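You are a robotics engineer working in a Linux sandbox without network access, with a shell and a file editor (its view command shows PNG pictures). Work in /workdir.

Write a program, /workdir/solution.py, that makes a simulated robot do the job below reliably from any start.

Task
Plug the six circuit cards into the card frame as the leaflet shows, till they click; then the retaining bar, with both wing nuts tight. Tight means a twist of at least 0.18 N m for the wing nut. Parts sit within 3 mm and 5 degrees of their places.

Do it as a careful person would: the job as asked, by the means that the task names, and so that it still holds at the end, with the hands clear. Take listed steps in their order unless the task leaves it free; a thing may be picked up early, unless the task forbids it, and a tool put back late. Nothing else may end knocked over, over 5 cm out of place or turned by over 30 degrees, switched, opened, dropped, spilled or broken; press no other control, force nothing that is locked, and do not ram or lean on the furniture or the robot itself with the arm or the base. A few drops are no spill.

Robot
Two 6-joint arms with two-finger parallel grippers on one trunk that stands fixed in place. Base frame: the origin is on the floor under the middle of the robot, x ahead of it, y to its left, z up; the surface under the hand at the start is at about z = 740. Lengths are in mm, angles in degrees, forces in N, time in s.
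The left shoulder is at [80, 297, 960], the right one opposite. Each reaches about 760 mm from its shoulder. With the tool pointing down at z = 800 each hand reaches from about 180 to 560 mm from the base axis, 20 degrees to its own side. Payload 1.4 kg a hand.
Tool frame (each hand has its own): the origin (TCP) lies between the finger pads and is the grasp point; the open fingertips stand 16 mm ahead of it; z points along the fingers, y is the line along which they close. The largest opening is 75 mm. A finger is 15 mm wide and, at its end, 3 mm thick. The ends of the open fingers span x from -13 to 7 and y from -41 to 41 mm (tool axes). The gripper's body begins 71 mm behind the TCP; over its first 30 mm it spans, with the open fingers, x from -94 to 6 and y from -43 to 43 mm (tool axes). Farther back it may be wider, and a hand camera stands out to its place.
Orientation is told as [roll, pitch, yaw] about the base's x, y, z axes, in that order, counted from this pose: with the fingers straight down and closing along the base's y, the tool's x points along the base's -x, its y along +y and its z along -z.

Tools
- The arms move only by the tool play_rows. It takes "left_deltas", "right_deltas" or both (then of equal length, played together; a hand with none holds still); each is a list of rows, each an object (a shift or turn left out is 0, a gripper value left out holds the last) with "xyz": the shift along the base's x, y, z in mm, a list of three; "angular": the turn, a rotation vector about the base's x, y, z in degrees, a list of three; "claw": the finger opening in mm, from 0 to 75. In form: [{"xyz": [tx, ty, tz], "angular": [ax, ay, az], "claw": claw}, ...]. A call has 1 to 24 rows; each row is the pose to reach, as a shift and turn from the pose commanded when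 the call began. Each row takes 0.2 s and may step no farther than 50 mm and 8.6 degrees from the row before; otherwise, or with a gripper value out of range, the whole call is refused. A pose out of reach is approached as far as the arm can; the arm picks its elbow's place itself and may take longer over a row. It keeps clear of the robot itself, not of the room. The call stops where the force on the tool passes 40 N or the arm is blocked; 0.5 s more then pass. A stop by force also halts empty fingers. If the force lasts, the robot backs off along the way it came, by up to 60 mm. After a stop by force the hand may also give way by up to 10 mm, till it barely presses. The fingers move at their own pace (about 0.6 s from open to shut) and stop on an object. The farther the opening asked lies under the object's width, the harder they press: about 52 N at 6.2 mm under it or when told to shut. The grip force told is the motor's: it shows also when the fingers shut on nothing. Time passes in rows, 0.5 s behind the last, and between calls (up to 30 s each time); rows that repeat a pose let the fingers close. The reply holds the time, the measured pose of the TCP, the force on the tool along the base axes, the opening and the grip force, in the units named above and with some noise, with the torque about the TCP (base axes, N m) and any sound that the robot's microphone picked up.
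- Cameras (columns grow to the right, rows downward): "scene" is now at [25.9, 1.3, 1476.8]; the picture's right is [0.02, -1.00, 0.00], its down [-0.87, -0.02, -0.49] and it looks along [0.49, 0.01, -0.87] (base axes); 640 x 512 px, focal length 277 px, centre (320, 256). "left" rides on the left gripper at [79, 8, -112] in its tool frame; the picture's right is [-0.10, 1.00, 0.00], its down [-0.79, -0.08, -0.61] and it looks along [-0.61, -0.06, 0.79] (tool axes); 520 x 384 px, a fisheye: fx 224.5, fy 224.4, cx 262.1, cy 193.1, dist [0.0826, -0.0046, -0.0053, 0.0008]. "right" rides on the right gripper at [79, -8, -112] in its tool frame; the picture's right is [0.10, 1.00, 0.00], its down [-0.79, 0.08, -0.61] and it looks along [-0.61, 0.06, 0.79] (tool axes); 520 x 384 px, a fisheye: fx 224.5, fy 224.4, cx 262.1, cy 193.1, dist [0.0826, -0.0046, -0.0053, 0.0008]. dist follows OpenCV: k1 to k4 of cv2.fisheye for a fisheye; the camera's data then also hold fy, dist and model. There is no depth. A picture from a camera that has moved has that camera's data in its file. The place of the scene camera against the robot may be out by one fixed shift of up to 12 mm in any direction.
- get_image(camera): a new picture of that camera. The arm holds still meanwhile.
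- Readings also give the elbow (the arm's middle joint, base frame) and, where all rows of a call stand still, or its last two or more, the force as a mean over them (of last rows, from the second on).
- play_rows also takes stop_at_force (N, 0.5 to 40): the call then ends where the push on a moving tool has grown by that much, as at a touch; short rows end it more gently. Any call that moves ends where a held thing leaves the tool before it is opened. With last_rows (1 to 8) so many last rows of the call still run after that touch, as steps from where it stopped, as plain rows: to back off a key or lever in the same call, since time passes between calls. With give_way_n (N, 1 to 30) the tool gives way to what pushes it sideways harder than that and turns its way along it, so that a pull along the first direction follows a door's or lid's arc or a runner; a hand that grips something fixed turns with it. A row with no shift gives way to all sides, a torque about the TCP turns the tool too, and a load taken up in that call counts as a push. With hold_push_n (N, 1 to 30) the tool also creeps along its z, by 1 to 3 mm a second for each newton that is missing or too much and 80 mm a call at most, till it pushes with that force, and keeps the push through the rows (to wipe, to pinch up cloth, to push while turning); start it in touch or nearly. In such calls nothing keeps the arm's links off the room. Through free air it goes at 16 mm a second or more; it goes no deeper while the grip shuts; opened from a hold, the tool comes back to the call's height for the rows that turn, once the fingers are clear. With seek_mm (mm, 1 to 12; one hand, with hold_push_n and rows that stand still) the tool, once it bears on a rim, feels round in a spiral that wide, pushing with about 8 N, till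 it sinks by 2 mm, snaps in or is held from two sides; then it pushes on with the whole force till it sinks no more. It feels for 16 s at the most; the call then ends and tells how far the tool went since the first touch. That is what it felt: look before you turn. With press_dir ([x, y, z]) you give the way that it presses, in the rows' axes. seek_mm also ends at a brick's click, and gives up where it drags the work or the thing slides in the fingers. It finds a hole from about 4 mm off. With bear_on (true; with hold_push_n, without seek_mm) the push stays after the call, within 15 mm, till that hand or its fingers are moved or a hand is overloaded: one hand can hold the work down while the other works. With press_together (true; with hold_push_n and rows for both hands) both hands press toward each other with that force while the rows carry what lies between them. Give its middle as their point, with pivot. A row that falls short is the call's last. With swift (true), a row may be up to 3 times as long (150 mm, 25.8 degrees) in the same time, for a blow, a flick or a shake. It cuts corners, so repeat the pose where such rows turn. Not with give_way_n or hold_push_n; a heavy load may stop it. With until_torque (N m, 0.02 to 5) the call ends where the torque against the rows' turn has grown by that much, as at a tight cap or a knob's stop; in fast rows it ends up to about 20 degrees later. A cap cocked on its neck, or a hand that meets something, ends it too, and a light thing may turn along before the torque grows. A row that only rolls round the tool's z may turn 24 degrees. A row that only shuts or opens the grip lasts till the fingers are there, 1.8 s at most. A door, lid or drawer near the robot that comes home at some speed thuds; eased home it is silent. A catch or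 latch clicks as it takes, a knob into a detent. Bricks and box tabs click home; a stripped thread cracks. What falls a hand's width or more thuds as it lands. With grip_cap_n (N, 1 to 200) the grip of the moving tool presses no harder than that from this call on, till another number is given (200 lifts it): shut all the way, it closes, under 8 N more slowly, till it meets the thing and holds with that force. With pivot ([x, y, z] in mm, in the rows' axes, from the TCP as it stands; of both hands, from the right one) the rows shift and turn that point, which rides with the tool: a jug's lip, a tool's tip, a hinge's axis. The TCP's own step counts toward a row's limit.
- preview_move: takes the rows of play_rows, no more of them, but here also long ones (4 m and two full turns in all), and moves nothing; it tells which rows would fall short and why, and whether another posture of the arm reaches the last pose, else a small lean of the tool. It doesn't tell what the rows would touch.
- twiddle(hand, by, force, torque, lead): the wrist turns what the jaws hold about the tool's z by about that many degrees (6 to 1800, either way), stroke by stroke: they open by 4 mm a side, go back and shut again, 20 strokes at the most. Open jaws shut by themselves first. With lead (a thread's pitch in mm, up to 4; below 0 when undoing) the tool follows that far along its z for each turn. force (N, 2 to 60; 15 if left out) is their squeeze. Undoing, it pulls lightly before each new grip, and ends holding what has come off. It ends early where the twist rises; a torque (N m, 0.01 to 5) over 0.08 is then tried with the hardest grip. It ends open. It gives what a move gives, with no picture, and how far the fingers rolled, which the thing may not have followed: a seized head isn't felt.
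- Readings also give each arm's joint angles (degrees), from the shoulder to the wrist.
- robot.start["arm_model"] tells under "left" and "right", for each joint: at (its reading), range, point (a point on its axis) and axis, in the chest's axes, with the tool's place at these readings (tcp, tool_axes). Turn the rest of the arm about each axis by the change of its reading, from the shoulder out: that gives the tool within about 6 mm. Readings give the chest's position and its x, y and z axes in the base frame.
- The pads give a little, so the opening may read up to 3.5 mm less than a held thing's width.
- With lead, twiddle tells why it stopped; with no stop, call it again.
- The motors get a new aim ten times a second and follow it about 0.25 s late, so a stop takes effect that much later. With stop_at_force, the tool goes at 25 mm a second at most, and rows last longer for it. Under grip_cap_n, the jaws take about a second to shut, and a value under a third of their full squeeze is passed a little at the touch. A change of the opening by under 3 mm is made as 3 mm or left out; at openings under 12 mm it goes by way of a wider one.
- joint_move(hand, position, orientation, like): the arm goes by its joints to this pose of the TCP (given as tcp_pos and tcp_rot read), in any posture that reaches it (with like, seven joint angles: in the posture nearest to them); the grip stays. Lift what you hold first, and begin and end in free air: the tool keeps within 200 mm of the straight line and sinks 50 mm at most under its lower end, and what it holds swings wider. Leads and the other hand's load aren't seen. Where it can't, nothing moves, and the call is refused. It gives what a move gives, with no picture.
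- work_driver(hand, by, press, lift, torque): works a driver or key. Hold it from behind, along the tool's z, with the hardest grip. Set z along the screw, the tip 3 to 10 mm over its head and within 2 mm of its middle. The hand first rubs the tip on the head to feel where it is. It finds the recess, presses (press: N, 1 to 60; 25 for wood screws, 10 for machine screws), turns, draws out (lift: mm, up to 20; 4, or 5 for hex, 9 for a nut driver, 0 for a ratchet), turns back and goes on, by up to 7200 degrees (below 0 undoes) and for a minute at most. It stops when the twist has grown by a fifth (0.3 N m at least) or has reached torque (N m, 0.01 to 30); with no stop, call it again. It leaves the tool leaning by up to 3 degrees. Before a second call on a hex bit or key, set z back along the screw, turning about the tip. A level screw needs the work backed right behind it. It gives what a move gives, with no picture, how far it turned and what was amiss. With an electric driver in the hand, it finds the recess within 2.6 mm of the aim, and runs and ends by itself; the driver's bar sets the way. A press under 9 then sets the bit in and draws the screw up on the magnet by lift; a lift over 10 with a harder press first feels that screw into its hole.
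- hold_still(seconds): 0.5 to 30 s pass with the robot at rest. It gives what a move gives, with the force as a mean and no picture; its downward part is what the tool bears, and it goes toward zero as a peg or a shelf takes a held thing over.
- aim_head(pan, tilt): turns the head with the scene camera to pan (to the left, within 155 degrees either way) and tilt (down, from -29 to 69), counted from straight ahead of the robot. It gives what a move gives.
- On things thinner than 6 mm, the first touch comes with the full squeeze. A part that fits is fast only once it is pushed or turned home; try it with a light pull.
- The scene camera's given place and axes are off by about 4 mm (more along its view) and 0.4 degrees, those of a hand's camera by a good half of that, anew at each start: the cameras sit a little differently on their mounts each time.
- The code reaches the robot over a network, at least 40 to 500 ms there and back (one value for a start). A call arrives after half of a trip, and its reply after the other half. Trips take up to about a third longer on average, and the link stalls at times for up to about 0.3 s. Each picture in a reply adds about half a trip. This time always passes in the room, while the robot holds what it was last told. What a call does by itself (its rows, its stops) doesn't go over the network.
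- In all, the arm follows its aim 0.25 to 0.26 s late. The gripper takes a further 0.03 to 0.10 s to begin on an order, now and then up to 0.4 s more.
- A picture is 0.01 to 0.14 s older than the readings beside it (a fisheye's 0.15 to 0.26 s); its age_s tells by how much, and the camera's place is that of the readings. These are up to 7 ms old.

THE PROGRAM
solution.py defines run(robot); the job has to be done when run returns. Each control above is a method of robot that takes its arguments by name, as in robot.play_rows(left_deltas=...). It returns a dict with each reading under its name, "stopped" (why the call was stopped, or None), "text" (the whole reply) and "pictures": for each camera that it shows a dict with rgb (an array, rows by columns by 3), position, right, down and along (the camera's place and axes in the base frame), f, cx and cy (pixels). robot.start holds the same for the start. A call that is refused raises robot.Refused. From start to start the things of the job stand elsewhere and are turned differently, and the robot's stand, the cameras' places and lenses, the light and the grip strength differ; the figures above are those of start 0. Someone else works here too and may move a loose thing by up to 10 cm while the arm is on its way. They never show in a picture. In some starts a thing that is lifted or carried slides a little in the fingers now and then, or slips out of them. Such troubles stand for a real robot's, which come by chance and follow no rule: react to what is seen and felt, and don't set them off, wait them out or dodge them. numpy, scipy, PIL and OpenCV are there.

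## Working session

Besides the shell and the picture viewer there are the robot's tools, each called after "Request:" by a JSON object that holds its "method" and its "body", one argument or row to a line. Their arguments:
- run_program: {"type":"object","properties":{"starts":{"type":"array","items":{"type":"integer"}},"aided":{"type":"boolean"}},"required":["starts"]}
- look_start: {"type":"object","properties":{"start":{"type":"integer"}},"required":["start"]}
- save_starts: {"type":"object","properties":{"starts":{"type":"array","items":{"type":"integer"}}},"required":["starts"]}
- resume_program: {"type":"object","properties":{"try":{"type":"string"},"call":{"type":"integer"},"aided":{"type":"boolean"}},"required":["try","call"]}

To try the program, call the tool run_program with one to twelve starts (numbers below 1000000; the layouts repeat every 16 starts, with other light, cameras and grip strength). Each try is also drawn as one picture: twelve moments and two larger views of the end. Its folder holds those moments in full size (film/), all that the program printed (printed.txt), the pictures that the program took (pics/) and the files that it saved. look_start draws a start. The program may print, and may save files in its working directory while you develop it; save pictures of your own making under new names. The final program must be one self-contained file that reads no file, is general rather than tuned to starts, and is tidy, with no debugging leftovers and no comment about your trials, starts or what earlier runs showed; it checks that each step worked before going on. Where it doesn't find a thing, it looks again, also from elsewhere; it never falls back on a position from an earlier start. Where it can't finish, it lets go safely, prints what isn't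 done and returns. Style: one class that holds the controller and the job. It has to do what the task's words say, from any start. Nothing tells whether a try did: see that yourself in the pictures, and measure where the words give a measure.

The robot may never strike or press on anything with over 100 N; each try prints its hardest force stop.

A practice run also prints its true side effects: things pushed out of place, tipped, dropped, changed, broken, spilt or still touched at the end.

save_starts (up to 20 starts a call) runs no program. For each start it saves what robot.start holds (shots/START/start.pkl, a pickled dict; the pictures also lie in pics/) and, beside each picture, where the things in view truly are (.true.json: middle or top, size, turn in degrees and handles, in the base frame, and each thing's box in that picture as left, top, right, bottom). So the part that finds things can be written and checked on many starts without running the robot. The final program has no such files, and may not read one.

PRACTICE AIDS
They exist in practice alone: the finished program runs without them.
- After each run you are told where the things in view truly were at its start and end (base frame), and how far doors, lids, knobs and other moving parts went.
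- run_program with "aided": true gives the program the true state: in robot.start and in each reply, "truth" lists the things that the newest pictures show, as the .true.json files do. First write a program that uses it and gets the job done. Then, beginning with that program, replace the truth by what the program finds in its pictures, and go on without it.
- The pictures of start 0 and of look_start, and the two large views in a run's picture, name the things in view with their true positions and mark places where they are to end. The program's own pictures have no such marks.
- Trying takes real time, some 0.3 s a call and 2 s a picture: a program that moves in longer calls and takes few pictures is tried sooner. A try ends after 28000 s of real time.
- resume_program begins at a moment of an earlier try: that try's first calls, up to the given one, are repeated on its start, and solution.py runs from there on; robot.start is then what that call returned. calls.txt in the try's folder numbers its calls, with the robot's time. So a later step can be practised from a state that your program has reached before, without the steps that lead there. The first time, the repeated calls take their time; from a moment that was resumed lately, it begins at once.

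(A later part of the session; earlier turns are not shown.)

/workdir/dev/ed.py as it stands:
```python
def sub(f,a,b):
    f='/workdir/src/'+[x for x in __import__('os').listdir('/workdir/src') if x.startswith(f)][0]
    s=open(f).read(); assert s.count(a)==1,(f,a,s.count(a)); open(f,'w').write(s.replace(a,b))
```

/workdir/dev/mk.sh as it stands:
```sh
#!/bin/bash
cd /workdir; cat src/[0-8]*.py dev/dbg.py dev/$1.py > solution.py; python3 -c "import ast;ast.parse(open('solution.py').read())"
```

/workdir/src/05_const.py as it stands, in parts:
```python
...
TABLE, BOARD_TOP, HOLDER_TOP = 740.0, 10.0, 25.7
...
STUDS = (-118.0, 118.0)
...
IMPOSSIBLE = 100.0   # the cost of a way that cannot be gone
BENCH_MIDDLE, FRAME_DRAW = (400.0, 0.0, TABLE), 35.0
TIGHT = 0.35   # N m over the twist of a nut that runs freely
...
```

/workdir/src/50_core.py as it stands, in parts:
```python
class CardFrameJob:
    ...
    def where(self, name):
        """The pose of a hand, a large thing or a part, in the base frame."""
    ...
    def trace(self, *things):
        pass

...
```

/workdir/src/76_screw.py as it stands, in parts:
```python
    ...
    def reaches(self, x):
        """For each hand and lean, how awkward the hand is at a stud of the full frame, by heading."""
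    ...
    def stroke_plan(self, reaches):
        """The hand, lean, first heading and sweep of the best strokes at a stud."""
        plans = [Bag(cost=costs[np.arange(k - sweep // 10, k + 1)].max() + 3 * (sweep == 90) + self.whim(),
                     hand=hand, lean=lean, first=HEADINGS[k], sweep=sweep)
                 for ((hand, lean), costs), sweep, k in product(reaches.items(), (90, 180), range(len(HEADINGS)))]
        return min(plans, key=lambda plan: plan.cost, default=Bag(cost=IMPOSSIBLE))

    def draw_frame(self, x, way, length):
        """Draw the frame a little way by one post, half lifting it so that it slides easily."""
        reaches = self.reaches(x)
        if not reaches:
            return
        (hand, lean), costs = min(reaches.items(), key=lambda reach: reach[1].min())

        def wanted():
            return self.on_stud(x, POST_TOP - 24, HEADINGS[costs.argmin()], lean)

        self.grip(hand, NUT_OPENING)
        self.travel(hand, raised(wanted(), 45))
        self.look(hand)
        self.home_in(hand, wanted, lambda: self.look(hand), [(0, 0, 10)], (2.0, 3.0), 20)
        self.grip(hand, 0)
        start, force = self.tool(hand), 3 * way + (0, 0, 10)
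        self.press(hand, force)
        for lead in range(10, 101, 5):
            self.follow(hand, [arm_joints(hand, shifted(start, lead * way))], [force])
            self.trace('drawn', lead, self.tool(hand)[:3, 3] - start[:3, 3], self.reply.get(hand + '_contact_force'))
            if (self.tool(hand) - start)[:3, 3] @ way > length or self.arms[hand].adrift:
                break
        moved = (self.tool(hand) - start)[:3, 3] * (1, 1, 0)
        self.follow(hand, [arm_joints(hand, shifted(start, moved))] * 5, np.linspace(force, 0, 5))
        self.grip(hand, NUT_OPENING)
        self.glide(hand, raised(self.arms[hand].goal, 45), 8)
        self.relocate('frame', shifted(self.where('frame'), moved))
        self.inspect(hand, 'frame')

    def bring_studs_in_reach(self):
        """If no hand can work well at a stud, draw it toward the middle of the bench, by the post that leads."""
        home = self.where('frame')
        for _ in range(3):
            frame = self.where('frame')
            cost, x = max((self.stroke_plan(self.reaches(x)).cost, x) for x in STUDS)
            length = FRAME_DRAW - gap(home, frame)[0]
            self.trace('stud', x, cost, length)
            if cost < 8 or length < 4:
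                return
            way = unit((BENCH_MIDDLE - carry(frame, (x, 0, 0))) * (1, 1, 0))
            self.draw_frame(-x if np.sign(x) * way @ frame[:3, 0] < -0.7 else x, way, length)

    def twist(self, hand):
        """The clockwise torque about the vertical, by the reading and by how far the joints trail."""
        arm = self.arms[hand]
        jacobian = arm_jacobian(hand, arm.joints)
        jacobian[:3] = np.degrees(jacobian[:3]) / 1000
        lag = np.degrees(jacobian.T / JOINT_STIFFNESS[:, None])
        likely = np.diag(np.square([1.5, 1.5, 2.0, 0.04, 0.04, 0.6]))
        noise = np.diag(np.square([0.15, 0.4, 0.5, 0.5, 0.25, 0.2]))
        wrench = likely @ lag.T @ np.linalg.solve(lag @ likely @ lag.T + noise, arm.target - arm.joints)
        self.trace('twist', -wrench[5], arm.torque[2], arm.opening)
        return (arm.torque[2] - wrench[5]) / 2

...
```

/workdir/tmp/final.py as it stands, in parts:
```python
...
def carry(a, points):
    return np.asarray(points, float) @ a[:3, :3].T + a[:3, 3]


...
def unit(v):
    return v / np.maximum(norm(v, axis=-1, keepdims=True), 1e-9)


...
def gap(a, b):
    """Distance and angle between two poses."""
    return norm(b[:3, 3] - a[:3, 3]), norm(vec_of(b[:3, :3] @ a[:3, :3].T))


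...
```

```bash
cd /workdir && python3 - <<'E'
import sys,re; sys.path.insert(0,'dev')
from ed import sub
s=open('src/76_screw.py').read()
old=s[s.index('        """If no hand can work well'):s.index('    def twist(')]
sub('76',old,'''        """If no hand can work well at a stud, draw it toward the middle of the bench, by the post that leads."""
        def worst():
            return max((self.stroke_plan(self.reaches(x)).cost, x) for x in STUDS)

        home, (cost, x) = self.where('frame'), worst()
        goal = home[:3, 3] + FRAME_DRAW * unit((BENCH_MIDDLE - carry(home, (x, 0, 0))) * (1, 1, 0))
        for _ in range(3):
            frame = self.where('frame')
            way, length = unit(goal - frame[:3, 3]), norm(goal - frame[:3, 3])
            self.trace('stud', x, cost, length, gap(home, frame))
            if length < 4 or (cost < 8 and gap(home, frame)[0] < FRAME_DRAW + 12):
                return
            self.draw_frame(-x if np.sign(x) * way @ frame[:3, 0] < -0.7 else x, way, length)
            cost = worst()[0]

''')
sub('76','range(10, 101, 5)','range(16, 90, 3)')
sub('05','(400.0, 0.0, TABLE), 35.0','(400.0, 0.0, TABLE), 33.0')
E
dev/mk.sh x46
```

```text
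(no output)
```

Request:
{"method": "run_program", "body": {
  "starts": [139,133,149],
  "aided": true
}}

```text
start 139: the program ran to its end; ended at 101 s after 44 calls; force stops 0; side effects: none; picture: runs/046_start139/film.png
truly, at the start (base frame, mm): card frame middle [527.0, -30.0, 804.0], turned -9.0 degrees; retaining bar middle [517.0, -281.0, 765.0], turned 6.0 degrees; yellow circuit card middle [562.0, 170.0, 789.0], turned -85.0 degrees; blue circuit card middle [447.0, 109.0, 789.0], turned -85.0 degrees; red circuit card middle [566.0, 126.0, 789.0], turned 95.0 degrees; white circuit card middle [438.0, 209.0, 789.0], turned -85.0 degrees; green circuit card middle [558.0, 220.0, 789.0], turned -85.0 degrees; black circuit card middle [443.0, 159.0, 789.0], turned -85.0 degrees; wing nut middle [491.0, -387.0, 756.0], turned -146.0 degrees; wing nut middle [518.0, -237.0, 756.0], turned -97.0 degrees; clamp board middle [521.0, -316.0, 751.0], turned -84.0 degrees; slotted board middle [532.0, 170.0, 753.0], turned -85.0 degrees
truly, at the end (base frame, mm): card frame middle [498.0, -25.0, 804.0], turned -13.0 degrees; retaining bar middle [517.0, -281.0, 765.0], turned 6.0 degrees; yellow circuit card middle [562.0, 170.0, 789.0], turned -85.0 degrees; blue circuit card middle [447.0, 109.0, 789.0], turned -85.0 degrees; red circuit card middle [566.0, 126.0, 789.0], turned 95.0 degrees; white circuit card middle [438.0, 209.0, 789.0], turned -85.0 degrees; green circuit card middle [558.0, 220.0, 789.0], turned -85.0 degrees; black circuit card middle [443.0, 159.0, 789.0], turned -85.0 degrees; wing nut middle [491.0, -387.0, 756.0], turned -146.0 degrees; wing nut middle [518.0, -237.0, 756.0], turned -97.0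 degrees; clamp board middle [521.0, -316.0, 751.0], turned -84.0 degrees

start 133: the program ran to its end; ended at 88 s after 44 calls; force stops 0; side effects: none; picture: runs/046_start133/film.png
truly, at the start (base frame, mm): card frame middle [304.0, 74.0, 804.0], turned -33.0 degrees; retaining bar middle [350.0, -126.0, 765.0], turned -4.0 degrees; yellow circuit card middle [346.0, 316.0, 789.0], turned -89.0 degrees; blue circuit card middle [228.0, 263.0, 789.0], turned -89.0 degrees; red circuit card middle [347.0, 271.0, 789.0], turned 91.0 degrees; white circuit card middle [225.0, 363.0, 789.0], turned -89.0 degrees; green circuit card middle [345.0, 366.0, 789.0], turned -89.0 degrees; black circuit card middle [226.0, 313.0, 789.0], turned -89.0 degrees; wing nut middle [187.0, -162.0, 749.0], turned 33.0 degrees; wing nut middle [269.0, -230.0, 756.0], turned 70.0 degrees; clamp board middle [348.0, -161.0, 751.0], turned -94.0 degrees; slotted board middle [316.0, 318.0, 753.0], turned -89.0 degrees; control unit leaflet middle [648.0, 72.0, 873.0], turned -94.0 degrees
truly, at the end (base frame, mm): card frame middle [329.0, 55.0, 804.0], turned -32.0 degrees; retaining bar middle [350.0, -126.0, 765.0], turned -4.0 degrees; yellow circuit card middle [346.0, 316.0, 789.0], turned -89.0 degrees; blue circuit card middle [228.0, 263.0, 789.0], turned -89.0 degrees; red circuit card middle [347.0, 271.0, 789.0], turned 91.0 degrees; white circuit card middle [225.0, 363.0, 789.0], turned -89.0 degrees; green circuit card middle [345.0, 366.0, 789.0], turned -89.0 degrees; black circuit card middle [226.0, 313.0, 789.0], turned -89.0 degrees; wing nut middle [187.0, -162.0, 749.0], turned 33.0 degrees; wing nut middle [269.0, -230.0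, 756.0], turned 70.0 degrees; putty tin middle [420.0, -425.0, 757.0], turned -100.0 degrees; slotted board middle [316.0, 318.0, 753.0], turned -89.0 degrees; record brush middle [515.0, -425.0, 759.0], turned -8.0 degrees; clamp board middle [348.0, -161.0, 751.0], turned -94.0 degrees; wooden case middle [525.0, -590.0, 755.0], turned -90.0 degrees; fluid bottle middle [605.0, -430.0, 782.0], turned -90.0 degrees

start 149: the program ran to its end; ended at 77 s after 40 calls; force stops 0; side effects: none; picture: runs/046_start149/film.png
truly, at the start (base frame, mm): card frame middle [304.0, 74.0, 804.0], turned -33.0 degrees; retaining bar middle [350.0, -126.0, 765.0], turned -4.0 degrees; yellow circuit card middle [346.0, 316.0, 789.0], turned -89.0 degrees; blue circuit card middle [228.0, 263.0, 789.0], turned -89.0 degrees; red circuit card middle [347.0, 271.0, 789.0], turned 91.0 degrees; white circuit card middle [225.0, 363.0, 789.0], turned -89.0 degrees; green circuit card middle [345.0, 366.0, 789.0], turned -89.0 degrees; black circuit card middle [226.0, 313.0, 789.0], turned -89.0 degrees; wing nut middle [187.0, -162.0, 749.0], turned 33.0 degrees; wing nut middle [269.0, -230.0, 756.0], turned 70.0 degrees; slotted board middle [316.0, 318.0, 753.0], turned -89.0 degrees; clamp board middle [348.0, -161.0, 751.0], turned -94.0 degrees; control unit leaflet middle [648.0, 72.0, 873.0], turned -94.0 degrees
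truly, at the end (base frame, mm): card frame middle [338.0, 50.0, 804.0], turned -33.0 degrees; retaining bar middle [350.0, -126.0, 765.0], turned -4.0 degrees; yellow circuit card middle [346.0, 316.0, 789.0], turned -89.0 degrees; blue circuit card middle [228.0, 263.0, 789.0], turned -89.0 degrees; red circuit card middle [347.0, 271.0, 789.0], turned 91.0 degrees; white circuit card middle [225.0, 363.0, 789.0], turned -89.0 degrees; green circuit card middle [345.0, 366.0, 789.0], turned -89.0 degrees; black circuit card middle [226.0, 313.0, 789.0], turned -89.0 degrees; wing nut middle [187.0, -162.0, 749.0], turned 33.0 degrees; wing nut middle [269.0, -230.0, 756.0], turned 70.0 degrees; putty tin middle [420.0, -425.0, 757.0], turned -100.0 degrees; slotted board middle [316.0, 318.0, 753.0], turned -89.0 degrees; record brush middle [515.0, -425.0, 759.0], turned -8.0 degrees; clamp board middle [348.0, -161.0, 751.0], turned -94.0 degrees; wooden case middle [525.0, -590.0, 755.0], turned -90.0 degrees
```

```bash
cd /workdir && for s in 139 133 149; do grep -hE "stud |drawn" runs/046_start$s/trace.txt | cut -c1-100 | tail -9; done
```

```text
30 74s drawn 37 [-10.25 4.77 2.08] [11.5, -1.2, -9.4]
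31 75s drawn 40 [-14.43 6.41 2.22] [10.3, -1.7, -9.5]
32 76s drawn 43 [-17.22 7.68 2.35] [10.6, -1.7, -8.9]
33 77s drawn 46 [-19.91 8.34 2.38] [10.9, -0.6, -9.1]
34 78s drawn 49 [-22.7 9.22 2.6 ] [10.6, 0.2, -9.2]
35 80s drawn 52 [-25.39 10.18 2.73] [10.4, -1.1, -9.8]
36 81s drawn 55 [-28.09 10.75 2.65] [11.7, -1.0, -9.1]
37 82s drawn 58 [-31.77 11.91 2.79] [11.3, 0.2, -10.2]
42 91s stud 118.00 5.63 3.89 (np.float64(29.253771989666518), np.float64(3.7100701055061336))
30 63s drawn 46 [10.03 -5.32 1.59] [-12.2, 7.5, -10.7]
31 64s drawn 49 [12.54 -6.71 1.47] [-12.0, 7.9, -9.5]
32 65s drawn 52 [14.97 -7.9 1.65] [-11.8, 7.9, -10.6]
33 66s drawn 55 [ 17.76 -10.08 1.3 ] [-14.0, 9.7, -11.1]
34 68s drawn 58 [ 21.14 -11.87 1.45] [-11.4, 7.5, -10.2]
35 69s drawn 61 [ 23.05 -13.45 1.53] [-11.1, 7.7, -9.6]
36 70s drawn 64 [ 26.04 -15.52 1.59] [-10.4, 6.7, -10.2]
37 71s drawn 67 [ 29.2 -17.79 1.54] [-9.9, 6.2, -9.5]
42 79s stud -118.00 4.28 2.57 (np.float64(30.534266317002885), np.float64(0.6879708771845285))
26 53s drawn 34 [ 3.03 -0.31 1.37] [-11.8, 7.7, -10.8]
27 54s drawn 37 [ 3.9 -1.26 1.48] [-11.0, 7.9, -11.4]
28 55s drawn 40 [ 6.72 -2.81 1.64] [-10.1, 7.6, -11.1]
29 56s drawn 43 [ 9.93 -4.75 0.8 ] [-14.2, 10.5, -8.2]
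30 57s drawn 46 [14.19 -7.89 2.1 ] [0.4, -2.0, -5.3]
31 58s drawn 49 [15.59 -8.39 1.55] [-9.8, 6.0, -9.5]
32 59s drawn 52 [ 21.79 -13.38 1.61] [-11.2, 8.1, -10.7]
33 60s drawn 55 [ 38.1 -25.99 -0.25] [-14.7, 10.1, 3.8]
38 69s stud -118.00 3.90 7.64 (np.float64(40.63222648740668), np.float64(0.47815281713633445))
```

```bash
cd /workdir && for d in runs/044_start*; do echo -n "$(basename $d) clicks $(grep -cE 'TEXT.*(click|snap)' $d/trace.txt) pushedTrue $(grep -c 'pushed True' $d/trace.txt) False $(grep -c 'pushed False' $d/trace.txt); "; done; echo; grep -h TEXT runs/044_start*/trace.txt | cut -d' ' -f4- | cut -c1-60 | sed 's/[0-9.]\+/N/g' | sort | uniq -c | sort -rn | head; cp -r src tmp/src_047; python3 dev/build.py tmp/final.py; dev/mk.sh xall
```

```text
044_start112 clicks 6 pushedTrue 6 False 0; 044_start113 clicks 6 pushedTrue 6 False 0; 044_start114 clicks 6 pushedTrue 6 False 0; 044_start115 clicks 6 pushedTrue 6 False 0; 044_start116 clicks 6 pushedTrue 6 False 0; 044_start117 clicks 6 pushedTrue 6 False 0; 044_start118 clicks 6 pushedTrue 6 False 0; 044_start119 clicks 6 pushedTrue 6 False 0; 044_start120 clicks 6 pushedTrue 6 False 0; 044_start121 clicks 6 pushedTrue 6 False 0; 044_start122 clicks 6 pushedTrue 6 False 0; 044_start123 clicks 6 pushedTrue 6 False 0; 
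     72 heard: snap
      6 stopped in row N (left hand): the arm was blocked; the comma
      1 stopped in row N (right hand): the held thing left the tool;
      1 stopped in row N (left hand): the held thing left the tool; 
undefined set()
2389 lines
```

Request:
{"method": "run_program", "body": {
  "starts": [124,125,126,127,171,165,131,135,137,128,129,130]
}}

```text
start 124: the program ran to its end; ended at 1138 s after 518 calls; force stops 0; side effects: none; picture: runs/047_start124/film.png
truly, at the start (base frame, mm): card frame middle [365.0, -87.0, 804.0], turned -23.0 degrees; retaining bar middle [396.0, -302.0, 765.0], turned -4.0 degrees; yellow circuit card middle [412.0, 152.0, 789.0], turned -92.0 degrees; blue circuit card middle [291.0, 106.0, 789.0], turned -92.0 degrees; red circuit card middle [411.0, 107.0, 789.0], turned 88.0 degrees; white circuit card middle [294.0, 206.0, 789.0], turned -92.0 degrees; green circuit card middle [414.0, 202.0, 789.0], turned -92.0 degrees; black circuit card middle [293.0, 156.0, 789.0], turned -92.0 degrees; wing nut middle [292.0, -419.0, 750.0], turned -163.0 degrees; wing nut middle [368.0, -346.0, 756.0], turned -55.0 degrees; clamp board middle [394.0, -337.0, 751.0], turned -94.0 degrees; control unit leaflet middle [699.0, -171.0, 873.0], turned -96.0 degrees; slotted board middle [383.0, 155.0, 753.0], turned -92.0 degrees; putty tin middle [470.0, -575.0, 757.0], turned -100.0 degrees
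truly, at the end (base frame, mm): card frame middle [365.0, -87.0, 804.0], turned -23.0 degrees; retaining bar middle [366.0, -87.0, 853.0], turned -23.0 degrees; yellow circuit card middle [284.0, -52.0, 809.0], turned -24.0 degrees; blue circuit card middle [317.0, -66.0, 810.0], turned -23.0 degrees; red circuit card middle [350.0, -81.0, 810.0], turned -24.0 degrees; white circuit card middle [383.0, -95.0, 810.0], turned -24.0 degrees; green circuit card middle [416.0, -109.0, 810.0], turned -23.0 degrees; black circuit card middle [449.0, -124.0, 809.0], turned -23.0 degrees; wing nut middle [473.0, -134.0, 866.0], turned -115.0 degrees; wing nut middle [257.0, -40.0, 866.0], turned 91.0 degrees; clamp board middle [394.0, -337.0, 751.0], turned -94.0 degrees; putty tin middle [470.0, -575.0, 757.0], turned -100.0 degrees; record brush middle [565.0, -575.0, 759.0], turned -8.0 degrees
All cards, the bar and both nuts are in place.

start 125: the program ran to its end; ended at 1457 s after 599 calls; force stops 0; side effects: none; picture: runs/047_start125/film.png
truly, at the start (base frame, mm): card frame middle [469.0, 80.0, 804.0], turned -27.0 degrees; retaining bar middle [473.0, -172.0, 765.0], turned -2.0 degrees; yellow circuit card middle [527.0, 304.0, 789.0], turned -90.0 degrees; blue circuit card middle [407.0, 254.0, 789.0], turned -90.0 degrees; red circuit card middle [527.0, 259.0, 789.0], turned 90.0 degrees; white circuit card middle [407.0, 354.0, 789.0], turned -90.0 degrees; green circuit card middle [527.0, 354.0, 789.0], turned -90.0 degrees; black circuit card middle [407.0, 304.0, 789.0], turned -90.0 degrees; wing nut middle [419.0, -222.0, 756.0], turned 14.0 degrees; wing nut middle [512.0, -222.0, 756.0], turned 126.0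 degrees; clamp board middle [471.0, -207.0, 751.0], turned -92.0 degrees; slotted board middle [497.0, 307.0, 753.0], turned -90.0 degrees
truly, at the end (base frame, mm): card frame middle [469.0, 80.0, 804.0], turned -27.0 degrees; retaining bar middle [470.0, 80.0, 853.0], turned -27.0 degrees; yellow circuit card middle [390.0, 121.0, 810.0], turned -27.0 degrees; blue circuit card middle [423.0, 104.0, 810.0], turned -27.0 degrees; red circuit card middle [455.0, 88.0, 810.0], turned -27.0 degrees; white circuit card middle [487.0, 72.0, 810.0], turned -27.0 degrees; green circuit card middle [519.0, 56.0, 809.0], turned -26.0 degrees; black circuit card middle [551.0, 40.0, 810.0], turned -27.0 degrees; wing nut middle [364.0, 134.0, 866.0], turned 102.0 degrees; wing nut middle [575.0, 28.0, 866.0], turned 80.0 degrees; slotted board middle [497.0, 307.0, 753.0], turned -90.0 degrees; putty tin middle [570.0, -425.0, 757.0], turned -100.0 degrees
All cards, the bar and both nuts are in place.

start 126: the program ran to its end; ended at 1013 s after 451 calls; force stops 0; side effects: cf black on the floor; picture: runs/047_start126/film.png
truly, at the start (base frame, mm): card frame middle [469.0, -125.0, 804.0], turned -9.0 degrees; retaining bar middle [482.0, -310.0, 765.0], turned -5.0 degrees; yellow circuit card middle [506.0, 96.0, 789.0], turned -94.0 degrees; blue circuit card middle [383.0, 55.0, 789.0], turned -94.0 degrees; red circuit card middle [503.0, 52.0, 789.0], turned 86.0 degrees; white circuit card middle [390.0, 155.0, 789.0], turned -94.0 degrees; green circuit card middle [509.0, 146.0, 789.0], turned -94.0 degrees; black circuit card middle [386.0, 105.0, 789.0], turned -94.0 degrees; wing nut middle [497.0, -424.0, 756.0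], turned -111.0 degrees; wing nut middle [548.0, -391.0, 756.0], turned 27.0 degrees; clamp board middle [479.0, -345.0, 751.0], turned -95.0 degrees; putty tin middle [570.0, -625.0, 757.0], turned -100.0 degrees
truly, at the end (base frame, mm): card frame middle [469.0, -125.0, 804.0], turned -9.0 degrees; retaining bar middle [482.0, -310.0, 765.0], turned -5.0 degrees; yellow circuit card middle [382.0, -111.0, 809.0], turned -9.0 degrees; blue circuit card middle [418.0, -116.0, 809.0], turned -9.0 degrees; red circuit card middle [453.0, -122.0, 810.0], turned -9.0 degrees; white circuit card middle [489.0, -128.0, 810.0], turned -9.0 degrees; green circuit card middle [524.0, -133.0, 810.0], turned -9.0 degrees; wing nut middle [497.0, -424.0, 756.0], turned -111.0 degrees; wing nut middle [548.0, -391.0, 756.0], turned 27.0 degrees; clamp board middle [479.0, -345.0, 751.0], turned -95.0 degrees
Setback: the yellow card does not go home.
Setback: the white card does not go home.
Setback: the white card does not go home.
Setback: the white card does not go into a holder.
Setback: the white card does not go home.
Setback: the white card does not go into a holder.
Setback: something is in the way of the left hand.
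Setback: the black card does not go into a holder.
Setback: something is in the way of the left hand.
Setback: something is in the way of the left hand.
Setback: something is in the way of the left hand.
Setback: the black is not to be seen.
Setback: the black is not to be seen.
Setback: the black card lies out of reach.
Setback: the black card lies out of reach.
Setback: the black is not to be seen.
Not in place: black card, bar, first wing nut, second wing nut.

start 127: the program ran to its end; ended at 1243 s after 567 calls; force stops 0; side effects: none; picture: runs/047_start127/film.png
truly, at the start (base frame, mm): card frame middle [427.0, 30.0, 804.0], turned -70.0 degrees; retaining bar middle [446.0, -214.0, 765.0], turned 3.0 degrees; yellow circuit card middle [464.0, 288.0, 789.0], turned -91.0 degrees; blue circuit card middle [343.0, 240.0, 789.0], turned -91.0 degrees; red circuit card middle [463.0, 244.0, 789.0], turned 89.0 degrees; white circuit card middle [345.0, 340.0, 789.0], turned -91.0 degrees; green circuit card middle [465.0, 338.0, 789.0], turned -91.0 degrees; black circuit card middle [344.0, 290.0, 789.0], turned -91.0 degrees; wing nut middle [350.0, -173.0, 756.0], turned 168.0 degrees; wing nut middle [306.0, -308.0, 756.0], turned 59.0 degrees; slotted board middle [434.0, 292.0, 753.0], turned -91.0 degrees; clamp board middle [448.0, -249.0, 751.0], turned -87.0 degrees; putty tin middle [520.0, -475.0, 757.0], turned -100.0 degrees; record brush middle [615.0, -475.0, 759.0], turned -8.0 degrees
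truly, at the end (base frame, mm): card frame middle [427.0, 30.0, 804.0], turned -70.0 degrees; retaining bar middle [428.0, 30.0, 853.0], turned 110.0 degrees; yellow circuit card middle [398.0, 114.0, 809.0], turned -70.0 degrees; blue circuit card middle [410.0, 80.0, 810.0], turned -70.0 degrees; red circuit card middle [422.0, 46.0, 810.0], turned -70.0 degrees; white circuit card middle [435.0, 12.0, 809.0], turned -70.0 degrees; green circuit card middle [447.0, -22.0, 810.0], turned -70.0 degrees; black circuit card middle [459.0, -56.0, 810.0], turned -70.0 degrees; wing nut middle [388.0, 142.0, 866.0], turned 97.0 degrees; wing nut middle [468.0, -80.0, 866.0], turned 74.0 degrees; slotted board middle [434.0, 292.0, 753.0], turned -91.0 degrees; putty tin middle [520.0, -475.0, 757.0], turned -100.0 degrees; clamp board middle [448.0, -249.0, 751.0], turned -87.0 degrees
All cards, the bar and both nuts are in place.

start 171: the program ran to its end; ended at 1354 s after 636 calls; force stops 0; side effects: none; picture: runs/047_start171/film.png
truly, at the start (base frame, mm): card frame middle [527.0, -30.0, 804.0], turned -9.0 degrees; retaining bar middle [517.0, -281.0, 765.0], turned 6.0 degrees; yellow circuit card middle [562.0, 170.0, 789.0], turned -85.0 degrees; blue circuit card middle [447.0, 109.0, 789.0], turned -85.0 degrees; red circuit card middle [566.0, 126.0, 789.0], turned 95.0 degrees; white circuit card middle [438.0, 209.0, 789.0], turned -85.0 degrees; green circuit card middle [558.0, 220.0, 789.0], turned -85.0 degrees; black circuit card middle [443.0, 159.0, 789.0], turned -85.0 degrees; wing nut middle [491.0, -387.0, 756.0], turned -146.0 degrees; wing nut middle [518.0, -237.0, 756.0], turned -97.0 degrees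; clamp board middle [521.0, -316.0, 751.0], turned -84.0 degrees; slotted board middle [532.0, 170.0, 753.0], turned -85.0 degrees
truly, at the end (base frame, mm): card frame middle [497.0, -26.0, 804.0], turned -12.0 degrees; retaining bar middle [498.0, -25.0, 853.0], turned -12.0 degrees; yellow circuit card middle [411.0, -6.0, 809.0], turned -13.0 degrees; blue circuit card middle [447.0, -14.0, 809.0], turned -13.0 degrees; red circuit card middle [482.0, -22.0, 809.0], turned -13.0 degrees; white circuit card middle [516.0, -29.0, 810.0], turned -12.0 degrees; green circuit card middle [552.0, -37.0, 810.0], turned -13.0 degrees; black circuit card middle [587.0, -45.0, 809.0], turned -13.0 degrees; wing nut middle [613.0, -50.0, 866.0], turned 73.0 degrees; wing nut middle [382.0, 0.0, 866.0], turned -96.0 degrees; clamp board middle [521.0, -316.0, 751.0], turned -84.0 degrees
All cards, the bar and both nuts are in place.

start 165: the program ran to its end; ended at 1251 s after 572 calls; force stops 0; side effects: none; picture: runs/047_start165/film.png
truly, at the start (base frame, mm): card frame middle [304.0, 74.0, 804.0], turned -33.0 degrees; retaining bar middle [350.0, -126.0, 765.0], turned -4.0 degrees; yellow circuit card middle [346.0, 316.0, 789.0], turned -89.0 degrees; blue circuit card middle [228.0, 263.0, 789.0], turned -89.0 degrees; red circuit card middle [347.0, 271.0, 789.0], turned 91.0 degrees; white circuit card middle [225.0, 363.0, 789.0], turned -89.0 degrees; green circuit card middle [345.0, 366.0, 789.0], turned -89.0 degrees; black circuit card middle [226.0, 313.0, 789.0], turned -89.0 degrees; wing nut middle [187.0, -162.0, 749.0], turned 33.0 degrees; wing nut middle [269.0, -230.0, 756.0], turned 70.0 degrees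; clamp board middle [348.0, -161.0, 751.0], turned -94.0 degrees; slotted board middle [316.0, 318.0, 753.0], turned -89.0 degrees; control unit leaflet middle [648.0, 72.0, 873.0], turned -94.0 degrees
truly, at the end (base frame, mm): card frame middle [330.0, 56.0, 804.0], turned -33.0 degrees; retaining bar middle [330.0, 56.0, 853.0], turned -33.0 degrees; yellow circuit card middle [256.0, 105.0, 810.0], turned -33.0 degrees; blue circuit card middle [286.0, 85.0, 810.0], turned -33.0 degrees; red circuit card middle [317.0, 65.0, 810.0], turned -33.0 degrees; white circuit card middle [347.0, 46.0, 810.0], turned -33.0 degrees; green circuit card middle [377.0, 26.0, 810.0], turned -33.0 degrees; black circuit card middle [407.0, 6.0, 810.0], turned -33.0 degrees; wing nut middle [429.0, -9.0, 866.0], turned -169.0 degrees; wing nut middle [232.0, 121.0, 866.0], turned 11.0 degrees; slotted board middle [316.0, 318.0, 753.0], turned -89.0 degrees; putty tin middle [420.0, -425.0, 757.0], turned -100.0 degrees; record brush middle [515.0, -425.0, 759.0], turned -8.0 degrees; clamp board middle [348.0, -161.0, 751.0], turned -94.0 degrees; wooden case middle [525.0, -590.0, 755.0], turned -90.0 degrees
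All cards, the bar and both nuts are in place.

start 131: the program ran to its end; ended at 1636 s after 687 calls; force stops 0; side effects: none; picture: runs/047_start131/film.png
truly, at the start (base frame, mm): card frame middle [495.0, -63.0, 804.0], turned -50.0 degrees; retaining bar middle [496.0, -290.0, 765.0], turned -6.0 degrees; yellow circuit card middle [519.0, 184.0, 789.0], turned -87.0 degrees; blue circuit card middle [401.0, 128.0, 789.0], turned -87.0 degrees; red circuit card middle [521.0, 139.0, 789.0], turned 93.0 degrees; white circuit card middle [396.0, 228.0, 789.0], turned -87.0 degrees; green circuit card middle [516.0, 234.0, 789.0], turned -87.0 degrees; black circuit card middle [399.0, 178.0, 789.0], turned -87.0 degrees; wing nut middle [490.0, -209.0, 746.0], turned -1.0 degrees; wing nut middle [522.0, -401.0, 756.0], turned -1.0 degrees; slotted board middle [489.0, 185.0, 753.0], turned -87.0 degrees; clamp board middle [493.0, -324.0, 751.0], turned -96.0 degrees
truly, at the end (base frame, mm): card frame middle [495.0, -63.0, 804.0], turned -50.0 degrees; retaining bar middle [496.0, -63.0, 853.0], turned -50.0 degrees; yellow circuit card middle [439.0, 5.0, 809.0], turned -50.0 degrees; blue circuit card middle [462.0, -23.0, 810.0], turned -50.0 degrees; red circuit card middle [485.0, -50.0, 810.0], turned -50.0 degrees; white circuit card middle [508.0, -77.0, 810.0], turned -50.0 degrees; green circuit card middle [531.0, -105.0, 810.0], turned -51.0 degrees; black circuit card middle [554.0, -133.0, 810.0], turned -50.0 degrees; wing nut middle [419.0, 28.0, 866.0], turned 85.0 degrees; wing nut middle [571.0, -153.0, 866.0], turned 65.0 degrees; clamp board middle [493.0, -324.0, 751.0], turned -96.0 degrees
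All cards, the bar and both nuts are in place.

start 135: the program ran to its end; ended at 1311 s after 600 calls; force stops 0; side effects: none; picture: runs/047_start135/film.png
truly, at the start (base frame, mm): card frame middle [462.0, -70.0, 804.0], turned 97.0 degrees; retaining bar middle [492.0, -286.0, 765.0], turned -1.0 degrees; yellow circuit card middle [523.0, 176.0, 789.0], turned -95.0 degrees; blue circuit card middle [399.0, 136.0, 789.0], turned -95.0 degrees; red circuit card middle [519.0, 132.0, 789.0], turned 85.0 degrees; white circuit card middle [407.0, 236.0, 789.0], turned -95.0 degrees; green circuit card middle [527.0, 226.0, 789.0], turned -95.0 degrees; black circuit card middle [403.0, 186.0, 789.0], turned -95.0 degrees; wing nut middle [519.0, -326.0, 756.0], turned -13.0 degrees; wing nut middle [344.0, -352.0, 756.0], turned 160.0 degrees; clamp board middle [491.0, -321.0, 751.0], turned -91.0 degrees; slotted board middle [493.0, 181.0, 753.0], turned -95.0 degrees
truly, at the end (base frame, mm): card frame middle [462.0, -70.0, 804.0], turned 97.0 degrees; retaining bar middle [462.0, -70.0, 853.0], turned 97.0 degrees; yellow circuit card middle [472.0, -159.0, 810.0], turned 97.0 degrees; blue circuit card middle [468.0, -123.0, 810.0], turned 97.0 degrees; red circuit card middle [463.0, -87.0, 810.0], turned 97.0 degrees; white circuit card middle [459.0, -51.0, 810.0], turned 97.0 degrees; green circuit card middle [455.0, -16.0, 810.0], turned 97.0 degrees; black circuit card middle [450.0, 20.0, 810.0], turned 97.0 degrees; wing nut middle [447.0, 47.0, 866.0], turned 84.0 degrees; wing nut middle [476.0, -188.0, 866.0], turned 64.0 degrees; clamp board middle [491.0, -321.0, 751.0], turned -91.0 degrees
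All cards, the bar and both nuts are in place.

start 137: the program ran to its end; ended at 1537 s after 721 calls; force stops 0; side effects: none; picture: runs/047_start137/film.png
truly, at the start (base frame, mm): card frame middle [452.0, 140.0, 804.0], turned -175.0 degrees; retaining bar middle [490.0, -135.0, 765.0], turned 0.0 degrees; yellow circuit card middle [527.0, 319.0, 789.0], turned -92.0 degrees; blue circuit card middle [405.0, 273.0, 789.0], turned -92.0 degrees; red circuit card middle [525.0, 275.0, 789.0], turned 88.0 degrees; white circuit card middle [408.0, 373.0, 789.0], turned -92.0 degrees; green circuit card middle [528.0, 369.0, 789.0], turned -92.0 degrees; black circuit card middle [407.0, 323.0, 789.0], turned -92.0 degrees; wing nut middle [329.0, -181.0, 749.0], turned 137.0 degrees; wing nut middle [432.0, -79.0, 749.0], turned -40.0 degrees; slotted board middle [497.0, 323.0, 753.0], turned -92.0 degrees; clamp board middle [490.0, -170.0, 751.0], turned -90.0 degrees
truly, at the end (base frame, mm): card frame middle [452.0, 140.0, 804.0], turned -175.0 degrees; retaining bar middle [452.0, 139.0, 853.0], turned 5.0 degrees; yellow circuit card middle [541.0, 148.0, 810.0], turned -175.0 degrees; blue circuit card middle [505.0, 144.0, 810.0], turned -175.0 degrees; red circuit card middle [469.0, 141.0, 810.0], turned -175.0 degrees; white circuit card middle [433.0, 138.0, 810.0], turned -175.0 degrees; green circuit card middle [397.0, 134.0, 810.0], turned -175.0 degrees; black circuit card middle [361.0, 131.0, 810.0], turned -175.0 degrees; wing nut middle [335.0, 129.0, 866.0], turned 102.0 degrees; slotted board middle [497.0, 323.0, 753.0], turned -92.0 degrees
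Setback: the red card does not go home.
Looking again: the second wing nut is not between the fingers.
All cards, the bar and both nuts are in place.

start 128: the program ran to its end; ended at 1217 s after 577 calls; force stops 0; side effects: none; picture: runs/047_start128/film.png
truly, at the start (base frame, mm): card frame middle [412.0, 32.0, 804.0], turned -55.0 degrees; retaining bar middle [398.0, -212.0, 765.0], turned -4.0 degrees; yellow circuit card middle [421.0, 290.0, 789.0], turned -88.0 degrees; blue circuit card middle [303.0, 237.0, 789.0], turned -88.0 degrees; red circuit card middle [422.0, 246.0, 789.0], turned 92.0 degrees; white circuit card middle [300.0, 337.0, 789.0], turned -88.0 degrees; green circuit card middle [420.0, 340.0, 789.0], turned -88.0 degrees; black circuit card middle [301.0, 287.0, 789.0], turned -88.0 degrees; wing nut middle [309.0, -161.0, 756.0], turned 174.0 degrees; wing nut middle [502.0, -302.0, 756.0], turned -125.0 degrees; slotted board middle [391.0, 292.0, 753.0], turned -88.0 degrees; clamp board middle [395.0, -247.0, 751.0], turned -94.0 degrees
truly, at the end (base frame, mm): card frame middle [411.0, 32.0, 804.0], turned -55.0 degrees; retaining bar middle [412.0, 33.0, 853.0], turned -55.0 degrees; yellow circuit card middle [361.0, 105.0, 810.0], turned -55.0 degrees; blue circuit card middle [382.0, 76.0, 810.0], turned -55.0 degrees; red circuit card middle [403.0, 46.0, 810.0], turned -55.0 degrees; white circuit card middle [423.0, 16.0, 810.0], turned -55.0 degrees; green circuit card middle [444.0, -13.0, 809.0], turned -55.0 degrees; black circuit card middle [465.0, -43.0, 809.0], turned -55.0 degrees; wing nut middle [344.0, 129.0, 866.0], turned -164.0 degrees; wing nut middle [480.0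, -64.0, 866.0], turned 74.0 degrees; putty tin middle [470.0, -475.0, 757.0], turned -100.0 degrees; slotted board middle [391.0, 292.0, 753.0], turned -88.0 degrees; clamp board middle [395.0, -247.0, 751.0], turned -94.0 degrees; record brush middle [565.0, -475.0, 759.0], turned -8.0 degrees
All cards, the bar and both nuts are in place.

start 129: the program ran to its end; ended at 1186 s after 580 calls; force stops 0; side effects: none; picture: runs/047_start129/film.png
truly, at the start (base frame, mm): card frame middle [443.0, 101.0, 804.0], turned 168.0 degrees; retaining bar middle [414.0, -167.0, 765.0], turned 0.0 degrees; yellow circuit card middle [467.0, 311.0, 789.0], turned -91.0 degrees; blue circuit card middle [347.0, 262.0, 789.0], turned -91.0 degrees; red circuit card middle [467.0, 266.0, 789.0], turned 89.0 degrees; white circuit card middle [348.0, 362.0, 789.0], turned -91.0 degrees; green circuit card middle [468.0, 361.0, 789.0], turned -91.0 degrees; black circuit card middle [347.0, 312.0, 789.0], turned -91.0 degrees; wing nut middle [534.0, -208.0, 756.0], turned -78.0 degrees; wing nut middle [464.0, -244.0, 756.0], turned -142.0 degrees; slotted board middle [437.0, 314.0, 753.0], turned -91.0 degrees; clamp board middle [415.0, -202.0, 751.0], turned -90.0 degrees
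truly, at the end (base frame, mm): card frame middle [443.0, 101.0, 804.0], turned 168.0 degrees; retaining bar middle [443.0, 100.0, 853.0], turned -12.0 degrees; yellow circuit card middle [530.0, 82.0, 810.0], turned 168.0 degrees; blue circuit card middle [495.0, 89.0, 810.0], turned 169.0 degrees; red circuit card middle [459.0, 97.0, 810.0], turned 168.0 degrees; white circuit card middle [424.0, 104.0, 810.0], turned 169.0 degrees; green circuit card middle [389.0, 111.0, 810.0], turned 168.0 degrees; black circuit card middle [353.0, 119.0, 810.0], turned 168.0 degrees; wing nut middle [558.0, 76.0, 866.0], turned 85.0 degrees; wing nut middle [327.0, 124.0, 866.0], turned 105.0 degrees; slotted board middle [437.0, 314.0, 753.0], turned -91.0 degrees; putty tin middle [520.0, -425.0, 757.0], turned -100.0 degrees; clamp board middle [415.0, -202.0, 751.0], turned -90.0 degrees
All cards, the bar and both nuts are in place.

start 130: the program ran to its end; ended at 1273 s after 575 calls; force stops 0; side effects: none; picture: runs/047_start130/film.png
truly, at the start (base frame, mm): card frame middle [442.0, 34.0, 804.0], turned -131.0 degrees; retaining bar middle [478.0, -201.0, 765.0], turned -5.0 degrees; yellow circuit card middle [521.0, 275.0, 789.0], turned -91.0 degrees; blue circuit card middle [400.0, 228.0, 789.0], turned -91.0 degrees; red circuit card middle [520.0, 230.0, 789.0], turned 89.0 degrees; white circuit card middle [402.0, 328.0, 789.0], turned -91.0 degrees; green circuit card middle [522.0, 325.0, 789.0], turned -91.0 degrees; black circuit card middle [401.0, 278.0, 789.0], turned -91.0 degrees; wing nut middle [517.0, -159.0, 756.0], turned -137.0 degrees; wing nut middle [334.0, -308.0, 756.0], turned -123.0 degrees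; slotted board middle [491.0, 278.0, 753.0], turned -91.0 degrees; clamp board middle [476.0, -235.0, 751.0], turned -95.0 degrees
truly, at the end (base frame, mm): card frame middle [442.0, 34.0, 804.0], turned -131.0 degrees; retaining bar middle [442.0, 34.0, 853.0], turned 49.0 degrees; yellow circuit card middle [500.0, 100.0, 810.0], turned -131.0 degrees; blue circuit card middle [476.0, 73.0, 810.0], turned -131.0 degrees; red circuit card middle [453.0, 45.0, 810.0], turned -131.0 degrees; white circuit card middle [429.0, 18.0, 810.0], turned -131.0 degrees; green circuit card middle [405.0, -9.0, 809.0], turned -131.0 degrees; black circuit card middle [381.0, -36.0, 809.0], turned -131.0 degrees; wing nut middle [520.0, 122.0, 866.0], turned 89.0 degrees; wing nut middle [364.0, -56.0, 866.0], turned -92.0 degrees; slotted board middle [491.0, 278.0, 753.0], turned -91.0 degrees; putty tin middle [570.0, -475.0, 757.0], turned -100.0 degrees
All cards, the bar and both nuts are in place.
```

```bash
cd /workdir; grep -E "grip |lowered|SETBACK|LOST|PUT|shelved|STOP|in hand|pushed|end |SAVE|TEXT" runs/047_start126/trace.txt | cut -c1-135 | head -150
```

```text
16 44s SAVE before yellow 16 wall 37 cpu 4
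16 44s grip yellow 3.00 ('left', 0, 30) None
24 55s in hand [-0.17 -0.17 0.24 -0.19 0.2 -0.32]
32 71s lowered [ 0.54 -0.69 0.88 -0.24 -0.08 -0.24] [-0.7, 1.1, -0.7]
33 73s lowered [-0.11 -0.94 9.1 -0.68 -0.28 -0.3 ] [-1.9, 0.9, 5.5]
34 74s lowered [-1.54 -1.47 7.54 -0.93 0.03 -0.34] [0.2, -0.6, 12.1]
35 79s SETBACK RuntimeError('the yellow card does not go home')
45 96s lowered [ 0.04 -0.68 3.81 -0.1 -0.11 -0.19] [0.3, 0.2, 3.4]
46 99s lowered [-0.17 -0.83 4.64 -0.19 -0.11 -0.24] [-0.7, 1.2, 6.8]
47 102s lowered [-1.06 -1.25 4.45 -0.2 0.06 -0.14] [-1.8, 2.7, 8.4]
48 104s pushed False [-3.4, 2.9, 19.6]
50 106s end [ 1.26 -0.1 2.39 0.05 -0.33 0.15]
51 108s TEXT heard: snap
51 108s pushed True [-2.3, 0.3, 25.7]
53 110s end [ 1.27 0.1 -0.8 0.17 -0.21 0.11]
55 113s SAVE before blue 55 wall 123 cpu 10
55 113s grip blue 3.00 ('left', 0, 30) None
63 127s in hand [ 0.48 -0.3 -0.27 0.14 -0.65 0.09]
69 140s lowered [ 0.26 -0.11 4.78 -0.06 -0.02 -0.13] [0.7, -2.3, 2.0]
70 142s lowered [-0.27 -0.34 5.63 -0.32 -0.11 -0.18] [0.6, -2.3, 6.7]
71 145s lowered [-2.04 -0.82 2.96 -0.14 0.28 -0.27] [0.2, 0.2, 9.8]
72 147s TEXT heard: snap
72 147s pushed True [-1.0, -0.9, 20.1]
74 149s end [ 0.38 -0.19 0.02 -0.06 0.08 -0.18]
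76 153s SAVE before red 76 wall 168 cpu 12
76 153s grip red 5.50 ('right', 0, 35) None
87 180s in hand [ 0.32 0.26 -0.25 0.06 -0.34 -0.1 ]
94 197s lowered [ 0.12 0.2 3.56 -0.08 -0.3 -0.1 ] [-1.0, -0.1, 2.8]
95 199s lowered [ 0.35 -0.59 5.87 -0.16 -0.3 -0.25] [-1.7, -1.0, 6.8]
96 202s lowered [-0.63 -0.82 4.41 -0.25 -0.19 -0.2 ] [-0.7, -0.5, 12.0]
97 204s TEXT heard: snap
97 204s pushed True [-1.5, -1.6, 21.2]
99 206s end [-4.99 0.7 1.13 0.25 4.04 -0.48]
101 209s SAVE before white 101 wall 223 cpu 14
101 209s grip white 10.62 ('left', 0, 45) None
113 234s in hand [-0.46 -0.29 -0.01 0.07 0.86 -0.19]
127 262s lowered [ 3.56 -0.98 5.65 0.09 -0.83 0.18] [-0.2, 0.7, 1.6]
128 265s lowered [ 3.02 -1.02 13.55 0.31 -1.35 -0.04] [-1.3, 0.9, 7.2]
129 266s lowered [ 1.76 -1.2 11.62 0.52 -1.06 -0.32] [-2.2, 1.9, 11.0]
130 270s SETBACK RuntimeError('the white card does not go home')
138 283s lowered [ 1.61 -0.28 6.14 -0.12 -0.51 0.32] [0.3, -2.6, 3.3]
139 286s lowered [ 3.68 -3.09 13.5 -0.74 -1.36 0.24] [0.3, 1.2, 9.5]
140 287s lowered [ 2.58 -2.88 11.11 -0.86 -1.15 0.1 ] [-4.1, 3.5, 11.4]
141 291s SETBACK RuntimeError('the white card does not go home')
141 291s PUT BACK
150 313s lowered [-0.26 0.58 2.03 0.04 -0.16 0.1 ] [-1.6, 1.1, 2.3]
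151 315s lowered [ 0.94 0.52 10.01 -0.01 -0.66 0.31] [-1.6, 1.9, 7.2]
152 315s shelved [ 0.25 0.64 8.74 -0.05 -1.17 0.73]
153 318s SETBACK RuntimeError('the white card does not go into a holder')
160 333s lowered [ 1.19 0.25 5.01 -0.13 -0.34 0.1 ] [-3.1, 3.1, 1.2]
161 335s lowered [-0.59 0.35 10.09 0.21 -0.68 0.46] [-4.1, 4.3, 7.0]
162 336s lowered [-1.58 0.43 7.8 0.22 -0.58 0.36] [-1.7, 0.7, 11.5]
163 341s SETBACK RuntimeError('the white card does not go home')
163 341s PUT BACK
169 354s lowered [-0.36 2.09 2.58 0.42 -0.1 0.31] [-0.7, -0.5, 0.7]
170 356s lowered [ 0.82 1.93 10.45 0.45 -0.5 0.4 ] [-1.2, 2.0, 6.7]
171 356s shelved [ 0.25 2.13 8.58 0.4 -0.93 0.82]
172 359s SETBACK RuntimeError('the white card does not go into a holder')
172 359s PUT BACK
179 372s lowered [ 2.14 1.8 9.59 0.4 -0.59 0.13] [0.6, 0.6, 4.4]
180 373s lowered [ 3.42 2.81 9.84 0.33 -1.16 0.4 ] [0.3, 1.6, 5.7]
181 375s lowered [ 6.12 2.35 9.57 0.41 -1.7 0.11] [-1.1, 0.2, 4.2]
182 376s lowered [ 9.03 2.35 9.87 0.57 -2.14 -0.16] [-1.3, -0.6, 3.4]
183 378s lowered [11.3 2.48 9.61 0.39 -2.63 -0.09] [-1.3, -0.3, 2.3]
184 380s lowered [12.77 1.8 9.48 0.25 -2.72 -0.22] [-1.0, -1.1, 1.3]
185 381s lowered [13.22 1.64 9.51 0.16 -3.03 -0.28] [-3.0, -2.0, 1.2]
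186 383s lowered [13.85 2.38 9.32 0.37 -3.07 -0.37] [-2.9, -0.5, 3.3]
190 390s SAVE before green 190 wall 451 cpu 22
190 390s grip green 12.50 ('left', 180, 0) (array([ 50., -90.]), np.float64(180.0))
201 412s in hand [ 0.49 -0.35 0.27 0.15 -0.5 -0.09]
214 442s lowered [ 1.54 1.22 8.26 0.13 -0.23 -0.01] [-0.2, 1.0, 5.7]
215 444s lowered [ 3.61 1.4 8.56 0.23 -0.24 -0.18] [-1.8, 2.2, 3.0]
216 446s lowered [ 5.8 6.33 -1.18 1.09 -1.1 -0. ] [-1.0, 2.2, -0.6]
217 447s lowered [ 0.06 0.79 -0.95 0.43 -0.14 -0.1 ] [0.9, -1.8, -1.2]
218 449s lowered [ 0.09 0.29 1.13 0.14 0.18 -0. ] [0.4, -1.9, 2.8]
219 449s shelved [-0.14 0.1 -0.78 0.12 0.42 -0.14]
221 452s grip green 3.50 ('right', 0, 15) None
232 476s in hand [ 0.16 0.27 0.09 -0.02 -0. -0.03]
237 487s lowered [ 0.16 0.07 4.07 0.09 -0.09 0.15] [-2.4, -1.3, 2.5]
238 490s lowered [-0.02 -0.18 1.66 0.19 -0.08 0.07] [-0.9, -0.4, 6.2]
239 493s lowered [-0.68 -0.35 4.45 0.18 0.04 -0.13] [-2.1, 0.4, 9.6]
240 495s TEXT heard: snap
240 495s pushed True [-0.3, 0.5, 21.0]
242 496s end [ 0.4 0.22 0.23 0.27 -0.07 -0.24]
244 500s SAVE before black 244 wall 583 cpu 26
244 500s grip black 14.50 ('left', 0, -5) (array([-50., -90.]), np.float64(180.0))
255 522s in hand [ 0.01 -0.24 0.68 0.1 0.18 0.07]
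260 537s SETBACK RuntimeError('something is in the way of the left hand')
278 577s lowered [-7.86 0.18 8.6 -0.33 1.36 -0.44] [-2.1, -3.1, 6.4]
279 578s lowered [-10.31 -0.01 8.68 -0.42 1.87 -0.62] [-1.6, -4.0, 5.2]
280 580s lowered [-13.24 -0.15 8.63 -0.42 2.18 -0.81] [-2.3, -4.4, 3.8]
281 582s lowered [-15.37 -0.63 8.39 -0.52 2.59 -0.79] [-2.4, -4.2, 3.8]
282 583s lowered [-16.69 -0.81 8.44 -0.62 2.8 -0.88] [-0.7, -4.0, 4.4]
283 585s lowered [-17.7 -0.91 8.48 -0.62 3.01 -0.97] [-0.2, -4.3, 3.9]
284 586s lowered [-13.88 -0.93 8.27 -0.54 2.99 -0.58] [-1.4, -2.3, 5.2]
285 588s lowered [-11.65 -1.17 8.34 -0.54 2.88 -0.19] [-1.9, -1.1, 5.4]
286 589s lowered [-10.05 -0.67 8.39 -0.44 2.57 -0.1 ] [-2.1, -0.4, 6.1]
287 592s SETBACK RuntimeError('the black card does not go into a holder')
287 592s PUT BACK
292 606s SETBACK RuntimeError('something is in the way of the left hand')
297 619s SETBACK RuntimeError('something is in the way of the left hand')
297 619s PUT BACK
302 633s SETBACK RuntimeError('something is in the way of the left hand')
302 633s PUT BACK
309 649s SAVE before white 309 wall 788 cpu 31
310 652s TEXT heard: thud, thud, thud
330 695s in hand [-0.2 -0.38 0.32 -0.49 0.47 0.01]
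341 714s lowered [0.33 0.48 0.91 0.13 0.24 0.13] [-0.8, -0.2, 0.1]
342 716s lowered [-0.04 0.25 0.58 0.13 0.24 0.13] [0.3, -0.8, 0.0]
343 716s shelved [-0.1 -0.21 -1.3 0.16 0.32 0.19]
349 730s grip white 10.62 ('left', 0, 45) None
357 741s in hand [-0.32 -0.01 -0.13 0.03 0.52 -0.33]
364 756s lowered [ 1.32 -0.05 4.24 0.1 -0.53 0.17] [0.6, -1.5, 1.9]
365 759s lowered [-0.1 0.34 6.65 0.1 -0.33 0.08] [-1.4, 0.1, 7.2]
366 760s lowered [-2.05 0.34 -6.28 0.47 0.47 -0.05] [0.8, 0.9, 6.8]
367 763s lowered [-1.5 0.5 6.51 0.46 -0.22 0.03] [-3.4, 3.3, 8.8]
368 766s STOPPED stopped in row 7 (left hand): the arm was blocked; the commanded pose is now the measured one
368 766s TEXT heard: snap
368 766s TEXT stopped in row 7 (left hand): the arm was blocked; the commanded pose is now the measured one
368 766s pushed True [-0.2, -0.3, 4.1]
371 768s end [-0.26 0.36 1.63 0.69 -0.85 -0.1 ]
373 771s SAVE before black 373 wall 956 cpu 41
394 837s SETBACK RuntimeError('the black is not to be seen')
412 891s SETBACK RuntimeError('the black is not to be seen')
426 930s SETBACK RuntimeError('the black card lies out of reach')
426 930s SETBACK RuntimeError('the black card lies out of reach')
450 1005s SETBACK RuntimeError('the black is not to be seen')
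```

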